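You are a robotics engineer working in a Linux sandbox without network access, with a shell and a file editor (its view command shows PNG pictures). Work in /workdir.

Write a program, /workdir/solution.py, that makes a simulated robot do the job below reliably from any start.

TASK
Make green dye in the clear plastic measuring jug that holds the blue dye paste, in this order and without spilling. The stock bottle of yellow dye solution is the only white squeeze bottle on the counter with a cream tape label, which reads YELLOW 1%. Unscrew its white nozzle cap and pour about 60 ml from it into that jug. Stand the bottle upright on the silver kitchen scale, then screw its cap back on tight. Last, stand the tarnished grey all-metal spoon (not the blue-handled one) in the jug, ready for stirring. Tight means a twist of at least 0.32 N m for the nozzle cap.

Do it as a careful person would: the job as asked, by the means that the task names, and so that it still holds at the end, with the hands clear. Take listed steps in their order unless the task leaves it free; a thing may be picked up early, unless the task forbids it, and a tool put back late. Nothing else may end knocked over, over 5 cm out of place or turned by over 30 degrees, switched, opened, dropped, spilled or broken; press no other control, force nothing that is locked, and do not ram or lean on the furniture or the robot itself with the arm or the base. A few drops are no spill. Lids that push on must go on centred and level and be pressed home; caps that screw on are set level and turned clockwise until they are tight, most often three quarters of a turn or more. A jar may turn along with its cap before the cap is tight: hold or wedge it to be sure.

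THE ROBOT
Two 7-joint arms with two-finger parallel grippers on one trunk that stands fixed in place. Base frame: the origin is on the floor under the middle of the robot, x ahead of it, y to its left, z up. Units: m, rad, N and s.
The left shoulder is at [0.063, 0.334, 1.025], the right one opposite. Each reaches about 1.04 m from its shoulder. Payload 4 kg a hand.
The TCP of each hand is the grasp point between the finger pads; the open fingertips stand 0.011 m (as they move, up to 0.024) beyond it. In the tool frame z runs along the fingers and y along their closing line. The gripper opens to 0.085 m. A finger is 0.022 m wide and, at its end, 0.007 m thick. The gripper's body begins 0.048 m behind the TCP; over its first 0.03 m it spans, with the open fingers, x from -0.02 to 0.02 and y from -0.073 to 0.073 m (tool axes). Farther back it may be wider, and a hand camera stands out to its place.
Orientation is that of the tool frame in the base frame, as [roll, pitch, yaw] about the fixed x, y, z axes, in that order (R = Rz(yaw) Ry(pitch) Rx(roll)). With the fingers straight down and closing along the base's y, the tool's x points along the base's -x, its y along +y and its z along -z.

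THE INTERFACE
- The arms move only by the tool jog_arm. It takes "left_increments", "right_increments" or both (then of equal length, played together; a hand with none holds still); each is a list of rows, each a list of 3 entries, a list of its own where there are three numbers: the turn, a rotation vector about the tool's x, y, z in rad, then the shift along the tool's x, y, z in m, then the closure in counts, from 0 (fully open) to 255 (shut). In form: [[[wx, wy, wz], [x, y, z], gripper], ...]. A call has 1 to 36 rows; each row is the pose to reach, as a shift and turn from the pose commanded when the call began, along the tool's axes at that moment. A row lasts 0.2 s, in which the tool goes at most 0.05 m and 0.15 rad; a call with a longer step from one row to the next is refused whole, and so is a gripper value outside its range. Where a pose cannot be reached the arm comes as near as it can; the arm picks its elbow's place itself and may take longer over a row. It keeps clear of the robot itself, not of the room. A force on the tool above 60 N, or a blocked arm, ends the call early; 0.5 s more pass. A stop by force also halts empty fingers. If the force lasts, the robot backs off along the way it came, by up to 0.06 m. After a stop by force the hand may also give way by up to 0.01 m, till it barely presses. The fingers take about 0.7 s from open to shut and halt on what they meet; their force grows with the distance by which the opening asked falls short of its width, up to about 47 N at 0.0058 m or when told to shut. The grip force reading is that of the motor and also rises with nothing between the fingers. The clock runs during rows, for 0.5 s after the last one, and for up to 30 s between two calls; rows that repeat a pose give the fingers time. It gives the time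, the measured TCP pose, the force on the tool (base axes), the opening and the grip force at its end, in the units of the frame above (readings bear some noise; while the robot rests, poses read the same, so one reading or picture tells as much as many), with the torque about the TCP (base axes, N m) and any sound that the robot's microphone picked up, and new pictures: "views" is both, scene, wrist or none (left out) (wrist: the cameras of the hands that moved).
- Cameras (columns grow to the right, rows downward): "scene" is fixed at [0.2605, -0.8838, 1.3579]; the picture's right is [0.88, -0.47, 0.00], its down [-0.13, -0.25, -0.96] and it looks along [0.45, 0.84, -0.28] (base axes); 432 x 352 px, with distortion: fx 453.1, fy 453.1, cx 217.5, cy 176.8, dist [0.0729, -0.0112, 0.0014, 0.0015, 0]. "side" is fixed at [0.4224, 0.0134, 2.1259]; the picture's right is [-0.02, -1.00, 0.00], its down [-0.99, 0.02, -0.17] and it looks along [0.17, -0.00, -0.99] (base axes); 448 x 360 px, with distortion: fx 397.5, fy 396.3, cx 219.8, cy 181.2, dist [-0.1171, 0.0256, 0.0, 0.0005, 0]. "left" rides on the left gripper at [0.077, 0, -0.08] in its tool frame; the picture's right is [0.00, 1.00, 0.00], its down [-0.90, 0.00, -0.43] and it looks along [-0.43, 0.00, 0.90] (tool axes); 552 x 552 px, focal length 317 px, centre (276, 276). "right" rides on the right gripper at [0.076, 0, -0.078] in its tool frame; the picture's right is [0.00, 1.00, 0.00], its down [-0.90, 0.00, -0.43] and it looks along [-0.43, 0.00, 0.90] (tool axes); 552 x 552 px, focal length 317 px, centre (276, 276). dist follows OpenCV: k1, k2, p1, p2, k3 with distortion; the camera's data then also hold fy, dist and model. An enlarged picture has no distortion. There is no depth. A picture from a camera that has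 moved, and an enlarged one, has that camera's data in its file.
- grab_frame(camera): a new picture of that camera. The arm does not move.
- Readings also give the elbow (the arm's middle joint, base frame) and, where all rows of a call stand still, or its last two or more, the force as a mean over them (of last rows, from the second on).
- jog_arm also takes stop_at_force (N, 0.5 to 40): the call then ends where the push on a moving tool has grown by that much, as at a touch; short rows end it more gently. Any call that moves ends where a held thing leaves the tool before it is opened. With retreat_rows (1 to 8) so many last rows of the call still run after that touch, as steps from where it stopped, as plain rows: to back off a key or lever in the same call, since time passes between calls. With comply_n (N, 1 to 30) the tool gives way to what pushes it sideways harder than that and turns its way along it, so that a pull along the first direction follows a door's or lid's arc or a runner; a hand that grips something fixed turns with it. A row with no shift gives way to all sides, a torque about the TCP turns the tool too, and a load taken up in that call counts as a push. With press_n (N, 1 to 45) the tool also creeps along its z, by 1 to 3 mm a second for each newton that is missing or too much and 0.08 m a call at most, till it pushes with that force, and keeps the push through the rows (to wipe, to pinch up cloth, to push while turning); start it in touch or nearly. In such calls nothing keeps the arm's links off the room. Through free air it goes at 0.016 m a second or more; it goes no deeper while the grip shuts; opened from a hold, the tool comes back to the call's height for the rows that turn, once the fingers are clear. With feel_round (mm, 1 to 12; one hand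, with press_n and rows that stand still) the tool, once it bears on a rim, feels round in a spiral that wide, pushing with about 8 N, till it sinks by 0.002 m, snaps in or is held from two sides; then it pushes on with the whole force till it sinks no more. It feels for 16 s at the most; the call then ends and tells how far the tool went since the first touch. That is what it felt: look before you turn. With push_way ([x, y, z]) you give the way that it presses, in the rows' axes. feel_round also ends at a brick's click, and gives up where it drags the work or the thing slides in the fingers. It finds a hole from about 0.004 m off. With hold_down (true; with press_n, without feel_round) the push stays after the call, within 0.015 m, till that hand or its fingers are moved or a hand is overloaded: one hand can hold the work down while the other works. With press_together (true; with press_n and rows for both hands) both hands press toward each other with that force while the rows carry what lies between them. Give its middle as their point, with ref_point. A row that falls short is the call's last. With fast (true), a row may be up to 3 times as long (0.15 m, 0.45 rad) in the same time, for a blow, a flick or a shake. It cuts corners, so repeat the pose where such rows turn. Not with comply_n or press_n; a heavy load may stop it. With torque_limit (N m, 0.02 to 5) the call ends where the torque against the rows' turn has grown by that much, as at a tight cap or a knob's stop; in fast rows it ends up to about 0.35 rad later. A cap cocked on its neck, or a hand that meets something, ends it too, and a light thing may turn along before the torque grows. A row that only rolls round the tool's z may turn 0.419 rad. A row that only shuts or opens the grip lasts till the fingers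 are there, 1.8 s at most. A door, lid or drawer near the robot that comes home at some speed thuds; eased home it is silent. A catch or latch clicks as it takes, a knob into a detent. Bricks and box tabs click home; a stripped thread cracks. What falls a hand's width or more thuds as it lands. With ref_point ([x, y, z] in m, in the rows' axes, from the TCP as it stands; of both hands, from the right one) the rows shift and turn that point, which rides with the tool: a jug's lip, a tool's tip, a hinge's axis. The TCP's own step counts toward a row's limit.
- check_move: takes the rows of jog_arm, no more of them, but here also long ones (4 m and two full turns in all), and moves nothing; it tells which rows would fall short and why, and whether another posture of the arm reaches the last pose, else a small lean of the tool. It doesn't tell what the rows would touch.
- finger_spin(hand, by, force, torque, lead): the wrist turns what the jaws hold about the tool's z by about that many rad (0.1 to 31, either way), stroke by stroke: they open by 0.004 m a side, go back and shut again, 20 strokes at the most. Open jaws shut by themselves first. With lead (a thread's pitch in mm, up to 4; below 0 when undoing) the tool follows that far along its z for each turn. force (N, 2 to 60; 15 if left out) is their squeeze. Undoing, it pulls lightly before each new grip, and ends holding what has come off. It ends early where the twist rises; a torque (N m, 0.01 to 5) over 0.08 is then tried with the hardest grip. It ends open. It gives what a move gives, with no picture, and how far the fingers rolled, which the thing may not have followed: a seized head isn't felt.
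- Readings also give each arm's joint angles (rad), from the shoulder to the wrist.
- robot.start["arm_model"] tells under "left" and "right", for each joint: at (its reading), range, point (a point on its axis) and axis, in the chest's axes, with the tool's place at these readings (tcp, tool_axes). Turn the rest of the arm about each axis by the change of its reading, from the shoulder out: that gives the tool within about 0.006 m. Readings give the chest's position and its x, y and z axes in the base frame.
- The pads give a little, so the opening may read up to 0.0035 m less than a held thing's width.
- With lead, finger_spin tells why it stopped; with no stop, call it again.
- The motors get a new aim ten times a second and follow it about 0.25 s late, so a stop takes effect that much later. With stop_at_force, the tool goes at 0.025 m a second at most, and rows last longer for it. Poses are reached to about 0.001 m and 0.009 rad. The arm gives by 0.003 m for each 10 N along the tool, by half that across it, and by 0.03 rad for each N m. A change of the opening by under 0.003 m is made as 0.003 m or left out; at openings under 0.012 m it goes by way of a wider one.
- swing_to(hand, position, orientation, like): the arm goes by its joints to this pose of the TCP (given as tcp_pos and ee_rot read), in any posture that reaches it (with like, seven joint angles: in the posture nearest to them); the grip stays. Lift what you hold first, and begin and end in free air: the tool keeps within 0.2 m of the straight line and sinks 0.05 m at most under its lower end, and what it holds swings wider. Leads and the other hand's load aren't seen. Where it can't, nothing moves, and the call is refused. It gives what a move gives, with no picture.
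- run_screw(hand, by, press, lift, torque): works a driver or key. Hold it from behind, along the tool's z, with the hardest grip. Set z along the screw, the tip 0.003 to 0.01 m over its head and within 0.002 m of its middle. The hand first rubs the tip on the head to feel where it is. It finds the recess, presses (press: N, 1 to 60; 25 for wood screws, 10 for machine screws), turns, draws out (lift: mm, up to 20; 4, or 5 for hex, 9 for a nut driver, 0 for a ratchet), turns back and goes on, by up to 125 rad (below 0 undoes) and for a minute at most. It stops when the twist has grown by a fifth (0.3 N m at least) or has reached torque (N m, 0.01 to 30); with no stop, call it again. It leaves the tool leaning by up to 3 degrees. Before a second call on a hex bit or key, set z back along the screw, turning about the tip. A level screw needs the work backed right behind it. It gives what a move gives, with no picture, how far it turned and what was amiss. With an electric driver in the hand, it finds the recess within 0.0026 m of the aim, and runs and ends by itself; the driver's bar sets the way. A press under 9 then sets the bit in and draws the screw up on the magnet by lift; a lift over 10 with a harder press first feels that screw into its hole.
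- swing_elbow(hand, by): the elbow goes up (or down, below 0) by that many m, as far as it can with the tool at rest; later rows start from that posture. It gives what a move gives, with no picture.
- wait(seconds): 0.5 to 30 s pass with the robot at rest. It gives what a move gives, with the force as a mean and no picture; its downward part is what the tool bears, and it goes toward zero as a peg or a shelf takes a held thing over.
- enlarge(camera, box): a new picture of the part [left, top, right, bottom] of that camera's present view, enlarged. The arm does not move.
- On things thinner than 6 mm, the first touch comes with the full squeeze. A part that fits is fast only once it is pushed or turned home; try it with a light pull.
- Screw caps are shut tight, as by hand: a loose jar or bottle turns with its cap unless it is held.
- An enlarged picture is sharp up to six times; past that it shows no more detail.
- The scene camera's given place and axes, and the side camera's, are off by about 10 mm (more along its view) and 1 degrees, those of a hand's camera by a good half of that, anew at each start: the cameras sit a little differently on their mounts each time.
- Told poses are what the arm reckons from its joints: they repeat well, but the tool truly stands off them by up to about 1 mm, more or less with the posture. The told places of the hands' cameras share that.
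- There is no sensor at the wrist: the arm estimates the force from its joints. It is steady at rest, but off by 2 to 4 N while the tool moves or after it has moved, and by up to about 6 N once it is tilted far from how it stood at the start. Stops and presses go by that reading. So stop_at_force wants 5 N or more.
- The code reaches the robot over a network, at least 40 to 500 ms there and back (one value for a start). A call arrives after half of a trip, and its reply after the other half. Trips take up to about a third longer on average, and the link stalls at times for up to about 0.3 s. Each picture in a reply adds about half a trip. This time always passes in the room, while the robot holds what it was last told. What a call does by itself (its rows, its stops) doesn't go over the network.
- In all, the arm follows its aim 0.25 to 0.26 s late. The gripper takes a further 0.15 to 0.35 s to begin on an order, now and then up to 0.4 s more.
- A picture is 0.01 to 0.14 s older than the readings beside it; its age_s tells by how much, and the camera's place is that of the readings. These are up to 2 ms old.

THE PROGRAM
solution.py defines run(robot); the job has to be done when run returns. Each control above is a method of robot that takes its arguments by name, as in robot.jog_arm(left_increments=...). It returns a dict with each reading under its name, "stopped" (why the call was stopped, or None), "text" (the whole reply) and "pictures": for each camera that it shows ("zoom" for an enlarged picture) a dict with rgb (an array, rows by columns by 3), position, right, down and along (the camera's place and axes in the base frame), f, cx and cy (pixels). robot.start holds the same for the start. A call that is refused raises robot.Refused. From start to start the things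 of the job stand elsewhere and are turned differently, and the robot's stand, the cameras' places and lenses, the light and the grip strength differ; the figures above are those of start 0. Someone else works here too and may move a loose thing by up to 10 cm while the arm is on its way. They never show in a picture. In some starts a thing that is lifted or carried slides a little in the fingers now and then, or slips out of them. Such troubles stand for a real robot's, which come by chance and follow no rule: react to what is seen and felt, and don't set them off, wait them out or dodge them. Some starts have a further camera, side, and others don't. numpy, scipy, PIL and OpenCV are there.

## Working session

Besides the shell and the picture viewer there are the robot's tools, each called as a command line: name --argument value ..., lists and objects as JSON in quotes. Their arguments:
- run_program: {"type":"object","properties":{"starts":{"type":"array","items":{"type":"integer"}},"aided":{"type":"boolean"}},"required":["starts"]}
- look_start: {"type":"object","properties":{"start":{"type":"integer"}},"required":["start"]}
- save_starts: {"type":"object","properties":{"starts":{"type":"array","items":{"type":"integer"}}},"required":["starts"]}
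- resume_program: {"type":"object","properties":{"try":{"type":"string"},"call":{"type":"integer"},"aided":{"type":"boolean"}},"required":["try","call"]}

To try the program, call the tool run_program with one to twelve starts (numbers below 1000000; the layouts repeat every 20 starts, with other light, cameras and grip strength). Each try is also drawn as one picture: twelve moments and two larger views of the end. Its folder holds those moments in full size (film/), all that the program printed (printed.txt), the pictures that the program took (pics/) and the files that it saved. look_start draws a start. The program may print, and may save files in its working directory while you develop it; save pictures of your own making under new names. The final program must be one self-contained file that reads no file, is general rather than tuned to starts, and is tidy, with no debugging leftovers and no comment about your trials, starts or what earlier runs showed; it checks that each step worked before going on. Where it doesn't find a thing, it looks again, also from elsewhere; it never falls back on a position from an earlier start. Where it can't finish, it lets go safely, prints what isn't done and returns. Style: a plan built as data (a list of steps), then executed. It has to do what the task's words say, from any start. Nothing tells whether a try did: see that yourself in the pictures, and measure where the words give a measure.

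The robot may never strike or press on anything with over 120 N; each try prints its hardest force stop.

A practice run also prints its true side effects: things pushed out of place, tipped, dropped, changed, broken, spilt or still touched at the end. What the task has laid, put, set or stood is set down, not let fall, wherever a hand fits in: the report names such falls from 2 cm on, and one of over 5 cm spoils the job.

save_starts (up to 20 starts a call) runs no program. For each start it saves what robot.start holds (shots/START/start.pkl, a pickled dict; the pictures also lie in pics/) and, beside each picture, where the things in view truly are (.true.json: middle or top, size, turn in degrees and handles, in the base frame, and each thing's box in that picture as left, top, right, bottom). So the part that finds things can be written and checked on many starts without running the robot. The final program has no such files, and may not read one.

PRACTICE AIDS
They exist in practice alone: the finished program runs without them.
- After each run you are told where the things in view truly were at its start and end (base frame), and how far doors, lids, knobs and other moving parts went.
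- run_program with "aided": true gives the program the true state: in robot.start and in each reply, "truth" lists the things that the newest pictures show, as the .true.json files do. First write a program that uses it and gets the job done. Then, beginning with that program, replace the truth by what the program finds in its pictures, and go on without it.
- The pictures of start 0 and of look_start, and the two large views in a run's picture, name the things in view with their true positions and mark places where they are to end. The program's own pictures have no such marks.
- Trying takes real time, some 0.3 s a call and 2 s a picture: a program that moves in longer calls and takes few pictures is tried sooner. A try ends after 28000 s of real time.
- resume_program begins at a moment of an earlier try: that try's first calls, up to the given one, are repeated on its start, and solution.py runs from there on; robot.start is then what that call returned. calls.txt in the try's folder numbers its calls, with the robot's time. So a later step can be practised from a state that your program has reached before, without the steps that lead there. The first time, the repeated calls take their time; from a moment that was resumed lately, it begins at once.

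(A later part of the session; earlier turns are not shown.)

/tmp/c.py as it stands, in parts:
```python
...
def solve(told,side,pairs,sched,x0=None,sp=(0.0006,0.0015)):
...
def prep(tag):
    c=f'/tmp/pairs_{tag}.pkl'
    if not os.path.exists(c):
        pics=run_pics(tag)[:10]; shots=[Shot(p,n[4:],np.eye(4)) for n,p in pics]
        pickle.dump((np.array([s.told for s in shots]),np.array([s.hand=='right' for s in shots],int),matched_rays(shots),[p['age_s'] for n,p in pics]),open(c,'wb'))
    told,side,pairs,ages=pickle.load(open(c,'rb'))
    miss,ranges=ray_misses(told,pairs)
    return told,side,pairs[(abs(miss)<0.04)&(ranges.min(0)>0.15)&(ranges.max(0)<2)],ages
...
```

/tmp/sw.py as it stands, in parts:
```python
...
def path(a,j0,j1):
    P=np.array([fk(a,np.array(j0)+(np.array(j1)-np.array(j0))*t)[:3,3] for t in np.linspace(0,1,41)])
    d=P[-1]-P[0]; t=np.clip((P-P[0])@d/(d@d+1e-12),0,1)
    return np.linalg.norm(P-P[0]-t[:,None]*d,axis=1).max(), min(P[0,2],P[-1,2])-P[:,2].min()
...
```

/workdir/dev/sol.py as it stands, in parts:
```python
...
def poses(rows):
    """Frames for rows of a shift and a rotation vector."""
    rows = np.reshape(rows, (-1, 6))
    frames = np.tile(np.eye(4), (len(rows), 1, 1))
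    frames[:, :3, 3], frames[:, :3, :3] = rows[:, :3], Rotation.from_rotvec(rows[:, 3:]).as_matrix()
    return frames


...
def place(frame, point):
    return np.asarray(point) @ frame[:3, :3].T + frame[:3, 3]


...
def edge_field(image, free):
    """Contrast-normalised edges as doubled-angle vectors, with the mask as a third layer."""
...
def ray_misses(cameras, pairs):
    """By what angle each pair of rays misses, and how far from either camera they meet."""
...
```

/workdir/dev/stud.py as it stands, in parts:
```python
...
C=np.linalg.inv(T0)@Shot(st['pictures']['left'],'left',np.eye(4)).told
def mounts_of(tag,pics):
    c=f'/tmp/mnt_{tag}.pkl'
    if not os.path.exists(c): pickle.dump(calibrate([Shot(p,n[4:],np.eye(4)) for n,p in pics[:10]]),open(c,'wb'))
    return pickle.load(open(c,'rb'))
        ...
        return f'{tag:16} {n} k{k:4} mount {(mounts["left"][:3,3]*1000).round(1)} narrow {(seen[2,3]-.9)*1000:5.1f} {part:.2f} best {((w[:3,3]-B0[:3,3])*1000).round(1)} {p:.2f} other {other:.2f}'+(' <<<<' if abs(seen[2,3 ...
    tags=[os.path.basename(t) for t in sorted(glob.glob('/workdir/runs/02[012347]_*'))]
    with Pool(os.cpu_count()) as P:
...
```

View /tmp/m.png

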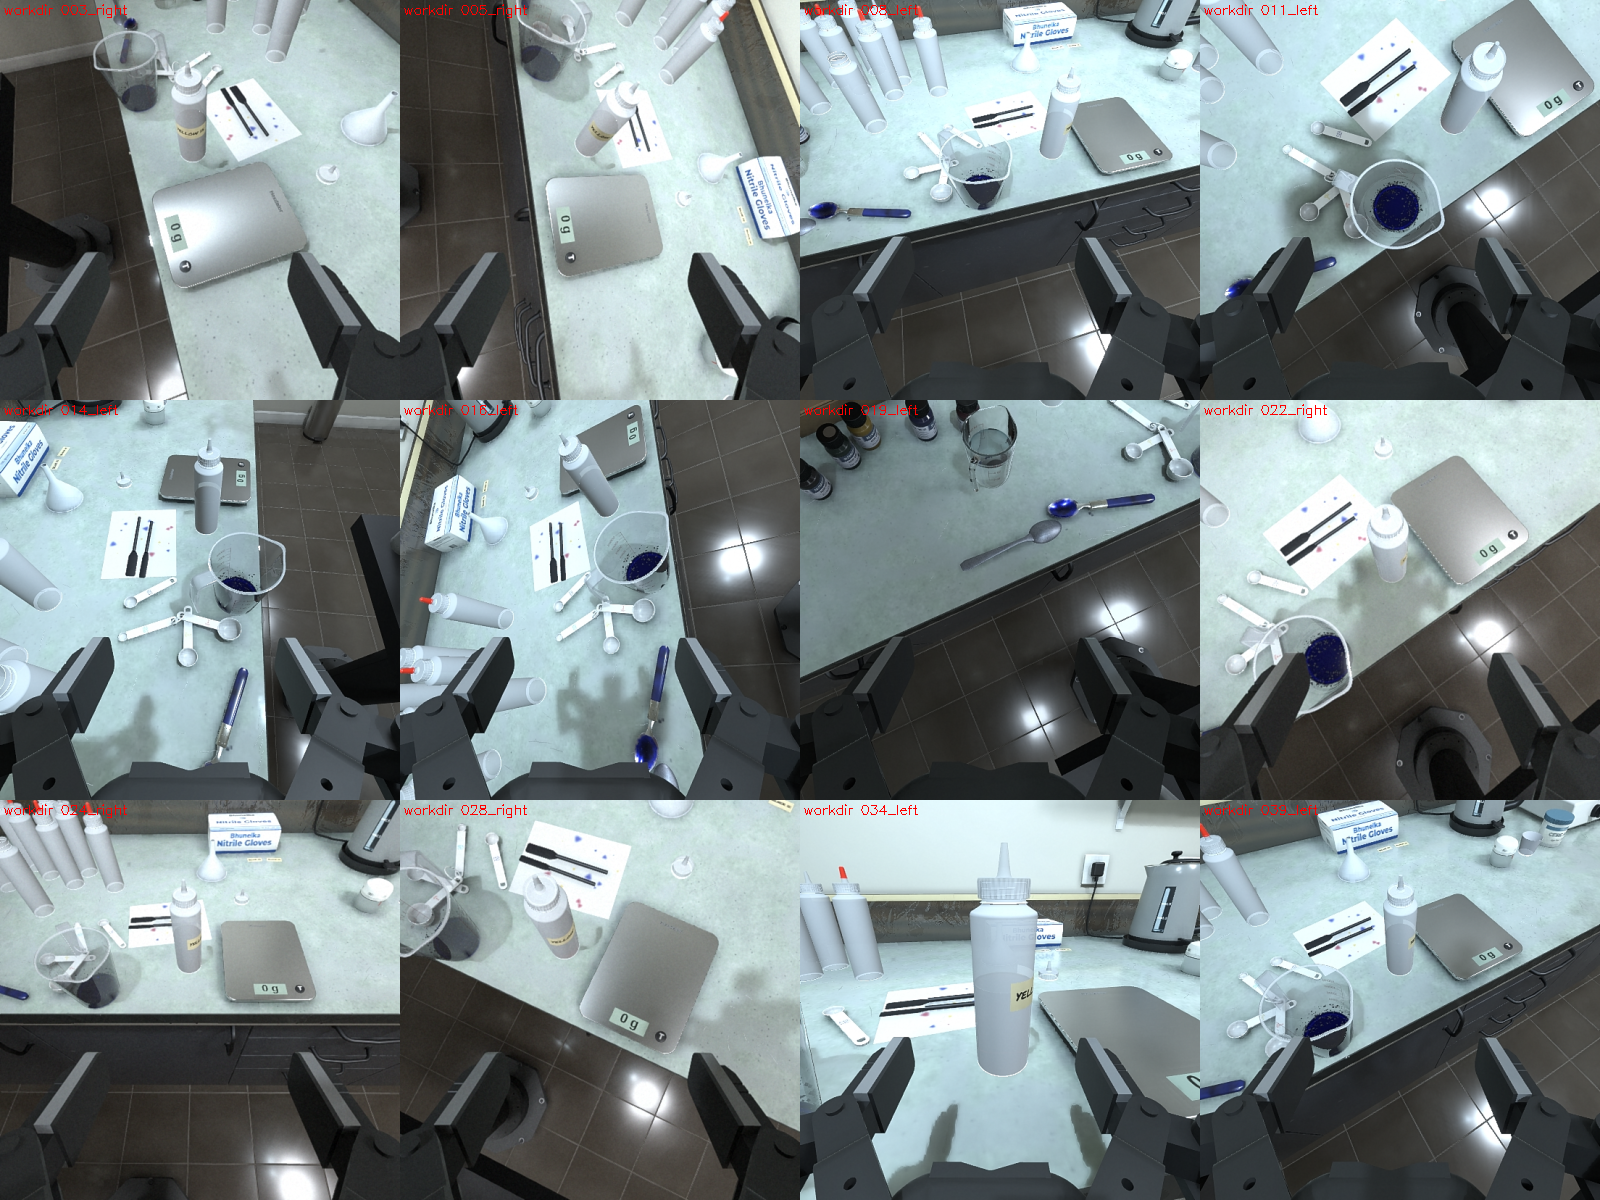

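```bash
cd /workdir/dev; cat > /tmp/d.py <<'EOF'
import sys; sys.path.insert(0,'/tmp'); sys.path.insert(0,'/workdir/dev')
from c import *
def solve2(told,side,pairs,sched,extra,sp=(0.0006,0.0015),x0=None):
    n=12+6*len(told)
    spread = np.r_[np.tile([0.006] * 3 + [0.008] * 3, 2), np.tile([sp[0]] * 3 + [sp[1]] * 3, len(told)), np.tile(extra,2)]
    def misses(x):
        v=x*spread; f=poses(v[:n]); p=pairs.copy(); e=v[n:].reshape(2,-1)
        for c,sl in ((0,slice(2,5)),(1,slice(5,8))):
            k=e[side[pairs[:,c].astype(int)]]; u=p[:,sl][:,:2]/p[:,sl][:,2:]
            u=u*(1+k[:,:1]+k[:,1:2]*(u**2).sum(1,keepdims=True))+k[:,2:4]
            r=np.c_[u,np.ones(len(u))]; p[:,sl]=r/np.linalg.norm(r,axis=1)[:,None]
        return ray_misses(told@f[2:]@f[side],p)[0]
    x=np.zeros(len(spread))
    if x0 is not None: x[:12]=x0
    for t in sched:
        miss=misses(x); slope=np.array([(misses(x+1e-3*u)-miss)/1e-3 for u in np.eye(len(x))]).T
        w=(t/(t**2+miss**2))**2
        H=slope.T@(slope*w[:,None])+np.eye(len(x))
        x-=np.linalg.solve(H,slope.T@(w*miss)+x)
    miss=misses(x)
    return x*spread,(miss**2/(t**2+miss**2)).sum()+(x**2).sum(),(abs(miss)<.003).sum(),np.linalg.norm(x[12:n].reshape(-1,6),axis=1)
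L=(0.02,0.01,0.005,0.005,0.003,0.003,0.002,0.002)+(0.0015,)*10
if __name__=='__main__':
  for tag in ('027_start558792','022_start59','027_start991230'):
    told,side,pairs,ages=prep(tag); print(tag)
    for name,ex,sp in (('plain',[0,0,0,0],(6e-4,15e-4)),('f',[.02,0,0,0],(6e-4,15e-4)),('f k',[.02,.05,0,0],(6e-4,15e-4)),('f k c',[.02,.05,.02,.02],(6e-4,15e-4)),('loose',[0,0,0,0],(.003,.005))):
        v,cost,k,per=solve2(told,side,pairs,L,ex,sp)
        print(f' {name:6}',(v[:6]*1000).round(1),v[-8:].round(4),'cost %.1f'%cost,k,per.round(1))
    print((v[12:72].reshape(-1,6)*1000).round(1))
EOF
python /tmp/d.py; cat ../runs/027_start558792/pics/000_left.json; echo; cat ../runs/027_start558792/pics/008_left.json
```

```text
027_start558792
 plain  [  1.5   0.3  -6.  -11.7  -1.8  -3.3] [0. 0. 0. 0. 0. 0. 0. 0.] cost 367.3 746 [0.4 0.6 1.5 1.6 2.  0.8 0.6 1.3 0.7 0.5]
 f      [  1.5   0.3  -6.7 -11.3  -1.7  -3.1] [-0.0028  0.      0.      0.     -0.0032  0.      0.      0.    ] cost 367.0 746 [0.4 0.6 1.4 1.7 1.9 0.7 0.6 1.2 0.6 0.5]
 f k    [  1.4   0.2  -6.5 -11.5  -1.7  -3. ] [-0.0022  0.0003  0.      0.     -0.0033  0.0014  0.      0.    ] cost 366.9 746 [0.4 0.6 1.4 1.7 1.9 0.7 0.6 1.2 0.6 0.6]
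 f k c  [  5.4   0.2  -3.6 -12.5   2.2  -0.5] [-0.0022  0.004  -0.0124 -0.003  -0.0105  0.0043 -0.0042 -0.0016] cost 363.5 751 [0.6 0.7 1.3 1.2 1.9 0.7 0.5 1.  0.8 0.9]
 loose  [ 1.5  1.1 -6.3 -6.5  1.2 -4.3] [0. 0. 0. 0. 0. 0. 0. 0.] cost 341.3 757 [0.4 0.7 1.1 0.9 1.1 0.6 0.5 0.7 0.5 0.3]
[[-0.   0.2  0.2 -0.5 -2.  -0.6]
 [-1.1 -0.5  0.4 -2.3  1.  -0.6]
 [-0.1 -0.1  2.  -4.  -1.1 -2. ]
 [ 0.5  0.2  1.5 -2.5  1.9  1.5]
 [ 0.7  0.1 -3.   1.7 -1.1 -0.4]
 [-1.1  0.6 -1.3  0.6 -0.3 -0.9]
 [ 0.4 -0.5 -0.9  1.6  1.   0.1]
 [ 0.7 -0.7 -0.3  2.  -2.1  1.5]
 [ 0.6  0.4  0.8  1.6  0.5  0.3]
 [ 0.3  0.5  0.3 -0.4 -0.3  0.6]]
022_start59
 plain  [ 2.1  8.4 -6.4 -6.  -4.9 -7.7] [0. 0. 0. 0. 0. 0. 0. 0.] cost 273.1 464 [0.8 0.6 1.4 1.4 1.6 0.5 1.  0.5 0.6 0.5]
 f      [ 2.   8.4 -6.  -5.7 -4.7 -7.7] [-0.     0.     0.     0.    -0.004  0.     0.     0.   ] cost 272.4 460 [0.7 0.7 1.5 1.3 1.6 0.5 1.  0.4 0.5 0.7]
 f k    [ 1.8  7.7 -1.4 -7.1 -5.  -7.6] [ 0.0063  0.0098  0.      0.     -0.003   0.0095  0.      0.    ] cost 268.5 453 [0.6 0.7 1.2 1.2 1.5 0.7 0.7 0.4 0.6 0.8]
 f k c  [ 3.   7.9 -3.4 -6.  -4.6 -7.1] [ 0.0039  0.0083 -0.0028  0.0009  0.0002  0.0043 -0.0046 -0.0082] cost 267.5 461 [0.4 0.3 1.1 1.3 1.5 0.6 0.8 0.3 0.4 0.6]
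 loose  [ 1.3  6.  -3.7 -4.2 -1.7 -4.1] [0. 0. 0. 0. 0. 0. 0. 0.] cost 257.2 460 [0.6 0.4 0.9 0.9 0.6 0.7 0.9 0.2 0.9 0.5]
[[-1.   0.4 -1.   0.6 -0.2 -1.2]
 [-0.3 -0.6 -0.8 -0.4 -1.  -0.3]
 [ 0.8  0.7  1.3 -3.1 -0.1 -1. ]
 [ 0.8  0.8  0.  -3.2  2.  -1.7]
 [ 0.4  0.6 -1.1  1.2 -1.7 -0.1]
 [-1.2  1.1 -0.   1.6 -1.3 -0.7]
 [-0.5 -1.7 -1.1  1.9  0.5  1.9]
 [ 0.2 -0.1  0.2  0.5 -0.4  0.1]
 [ 1.  -0.1  1.6  1.  -1.2  2.5]
 [-0.4  0.3  0.7 -0.3  0.5 -1.7]]
027_start991230
 plain  [ 4.5 -0.6  0.1  7.6 -4.6  3.9] [0. 0. 0. 0. 0. 0. 0. 0.] cost 357.0 926 [1.  0.7 0.5 0.5 0.4 0.4 0.5 0.5 1.  0.3]
 f      [ 4.5 -0.6  0.2  7.8 -4.6  4. ] [-0.0001  0.      0.      0.     -0.0015  0.      0.      0.    ] cost 356.8 927 [0.9 0.6 0.5 0.5 0.4 0.5 0.5 0.5 1.  0.3]
 f k    [ 4.4 -0.8  0.4  7.2 -4.6  3.8] [-0.001   0.0029  0.      0.     -0.001  -0.0006  0.      0.    ] cost 355.2 928 [0.8 0.7 0.5 0.5 0.4 0.5 0.4 0.5 0.9 0.3]
 f k c  [ 5.2 -0.8  0.6  7.5 -3.7  4.3] [-0.0012  0.0032 -0.0028  0.0001 -0.0027 -0.0009 -0.0026  0.0002] cost 354.0 926 [0.9 0.7 0.6 0.4 0.4 0.5 0.5 0.4 0.9 0.3]
 loose  [ 3.3 -0.5 -0.7  7.2 -2.9  4.8] [0. 0. 0. 0. 0. 0. 0. 0.] cost 350.2 923 [0.4 0.6 0.2 0.4 0.4 0.4 0.4 0.2 0.7 0.5]
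[[-0.7 -0.2 -0.6  0.8  0.4  0.1]
 [ 0.7  0.3  0.6  1.7 -1.6 -0. ]
 [ 0.4 -0.1 -0.4 -0.1  0.2 -0.3]
 [ 0.2 -0.   0.2  0.4  0.7  1.7]
 [ 0.4 -0.   0.   0.9 -0.9  1. ]
 [ 0.3  0.4 -0.   0.9 -1.2  0.8]
 [-0.6 -0.4  0.   0.6  0.  -1.4]
 [ 0.  -0.   0.3 -0.4 -0.5 -0.3]
 [-0.5 -0.8 -0.2 -2.6  1.  -1.2]
 [ 0.2  0.6  0.5  1.3 -1.3 -0.1]]
{"position": [0.2893, 0.0814, 1.3023], "right": [-0.0007, 1.0, 0.0016], "down": [0.8998, -0.0001, 0.4362], "along": [0.4362, 0.0017, -0.8998], "f": 317.1, "cx": 276.0, "cy": 276.0, "age_s": 0.049}
{"position": [0.3518, 0.0084, 1.2791], "right": [-0.2621, -0.965, -0.0031], "down": [-0.8143, 0.2229, -0.536], "along": [0.518, -0.1379, -0.8442], "f": 317.1, "cx": 276.0, "cy": 276.0, "age_s": 0.029}
```

```bash
cd /workdir/dev; cat > /tmp/f.py <<'EOF'
import sys; sys.path.insert(0,'/workdir/dev')
from stud import *
tags=[os.path.basename(t) for t in sorted(glob.glob('/workdir/runs/02[012347]_*'))]
def field(tag,hand):
    fs=[f for f in sorted(glob.glob(f'/workdir/runs/{tag}/pics/*.png')) if not os.path.basename(f).startswith('000')][:10]
    ims=[np.float32(cv2.imread(f)) for f in fs if f.endswith(hand+'.png')]
    return np.median([edge_field(i,np.ones(i.shape[:2],np.float32))[...,:2] for i in ims],axis=0),np.mean(ims,0)
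ims=[]
for t in ('027_start991230','027_start558792','022_start59'):
    ims.append(np.hstack([cv2.resize(np.uint8(np.clip(field(t,h)[1][290:]*1.6,0,255)),None,fx=1.5,fy=1.5,interpolation=cv2.INTER_CUBIC) for h in('left','right')]))
cv2.imwrite('/tmp/m.png',np.vstack(ims))
ref=field('027_start991230','left')[0]; R=[]
for t in tags:
    F=field(t,'left')[0]; m=mounts_of(t,None)[0]['left']; row=[]; pred=[]
    for sgn,box in ((-1,(85,335,160,410)),(1,(392,335,467,410))):
        T=ref[box[1]:box[3],box[0]:box[2]]; W=F[box[1]-45:box[3]+45,box[0]-50:box[2]+50]
        r=sum(cv2.matchTemplate(np.float32(W[...,k]),np.float32(T[...,k]),cv2.TM_CCORR) for k in(0,1)); y,x=np.unravel_index(r.argmax(),r.shape); row+=[x-50,y-45]
        p=place(np.linalg.inv(C@m),[0.011,sgn*0.046,0.0]); pred+=list(p[:2]/p[2]*317.1)
    R.append(row+pred)
R=np.array(R); res=R[:,:4]-R[:,4:]; res-=np.median(res,0)
print('seen sd',R[:,:4].std(0),'residual sd',res.std(0))
for t,r in zip(tags,res):
    if abs(r).max()>6 or t in('027_start558792','022_start59'): print(t,r.round(1))
EOF
python /tmp/f.py
```

```text
seen sd [13.5638 12.7414 14.4852 12.9196] residual sd [8.6209 6.3257 4.6019 7.968 ]
020_start25 [-5.  11.5  8.6 17.5]
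020_start36 [-0.5  2.6  3.7 10.7]
020_start38 [-21.8  19.4   7.8  14.9]
020_start39 [-0.8 -1.4  2.3 12.7]
021_start1011 [-4.1  7.3 -5.9 -2. ]
021_start202 [ 0.2 -0.   2.7  9.3]
021_start303 [-3.   6.7 11.7 16.7]
021_start506 [-1.3  3.5  4.4 12.8]
021_start910 [-38.2  20.3  10.8  18.3]
022_start41 [ 0.1  0.   4.8 12.1]
022_start42 [-2.   0.8  3.5  7.3]
022_start44 [ 7.2 -8.1 -3.8 -2.6]
022_start47 [-26.8  21.3  -0.   -1.4]
022_start50 [ 0.6  3.1  6.5 14.8]
022_start51 [ 7.  -3.2 -0.7 -3.3]
022_start56 [ 8.2 -2.2 -5.1 -4.6]
022_start59 [-5.5  3.3 -0.7  3.2]
023_start44 [ 4.8 -7.4 -3.9 -1.5]
023_start45 [-1.5  5.6  9.7 16.2]
023_start50 [-2.9  9.5 10.7 20.8]
023_start55 [-3.7  1.9  5.5 12.4]
023_start57 [-1.5  6.7  7.6 22.9]
023_start60 [ 0.7 -7.4 -0.8 -1.1]
024_start1300 [-0.5  5.1  2.5 10.1]
024_start1405 [-2.3  6.4  0.4  0.5]
024_start1715 [ 7.  -2.1 -2.8 -0.5]
024_start1816 [-0.8  2.6  8.5 17.9]
024_start2018 [ 0.4  0.7  3.1 15.5]
024_start2202 [ 1.2  7.2  7.7 13.8]
027_start270853 [-1.9 -3.   2.9 12.7]
027_start378951 [-20.8  11.6  -3.5  -4.4]
027_start558792 [-7.2 -4.2  4.9 10.7]
027_start656159 [-29.4  11.8   7.2  16.6]
027_start686704 [ 1.  -7.2 -6.1 -8.1]
027_start780820 [-4.4  7.1 -2.5  2.3]
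027_start970127 [-31.9  14.7   5.7  14.5]
```

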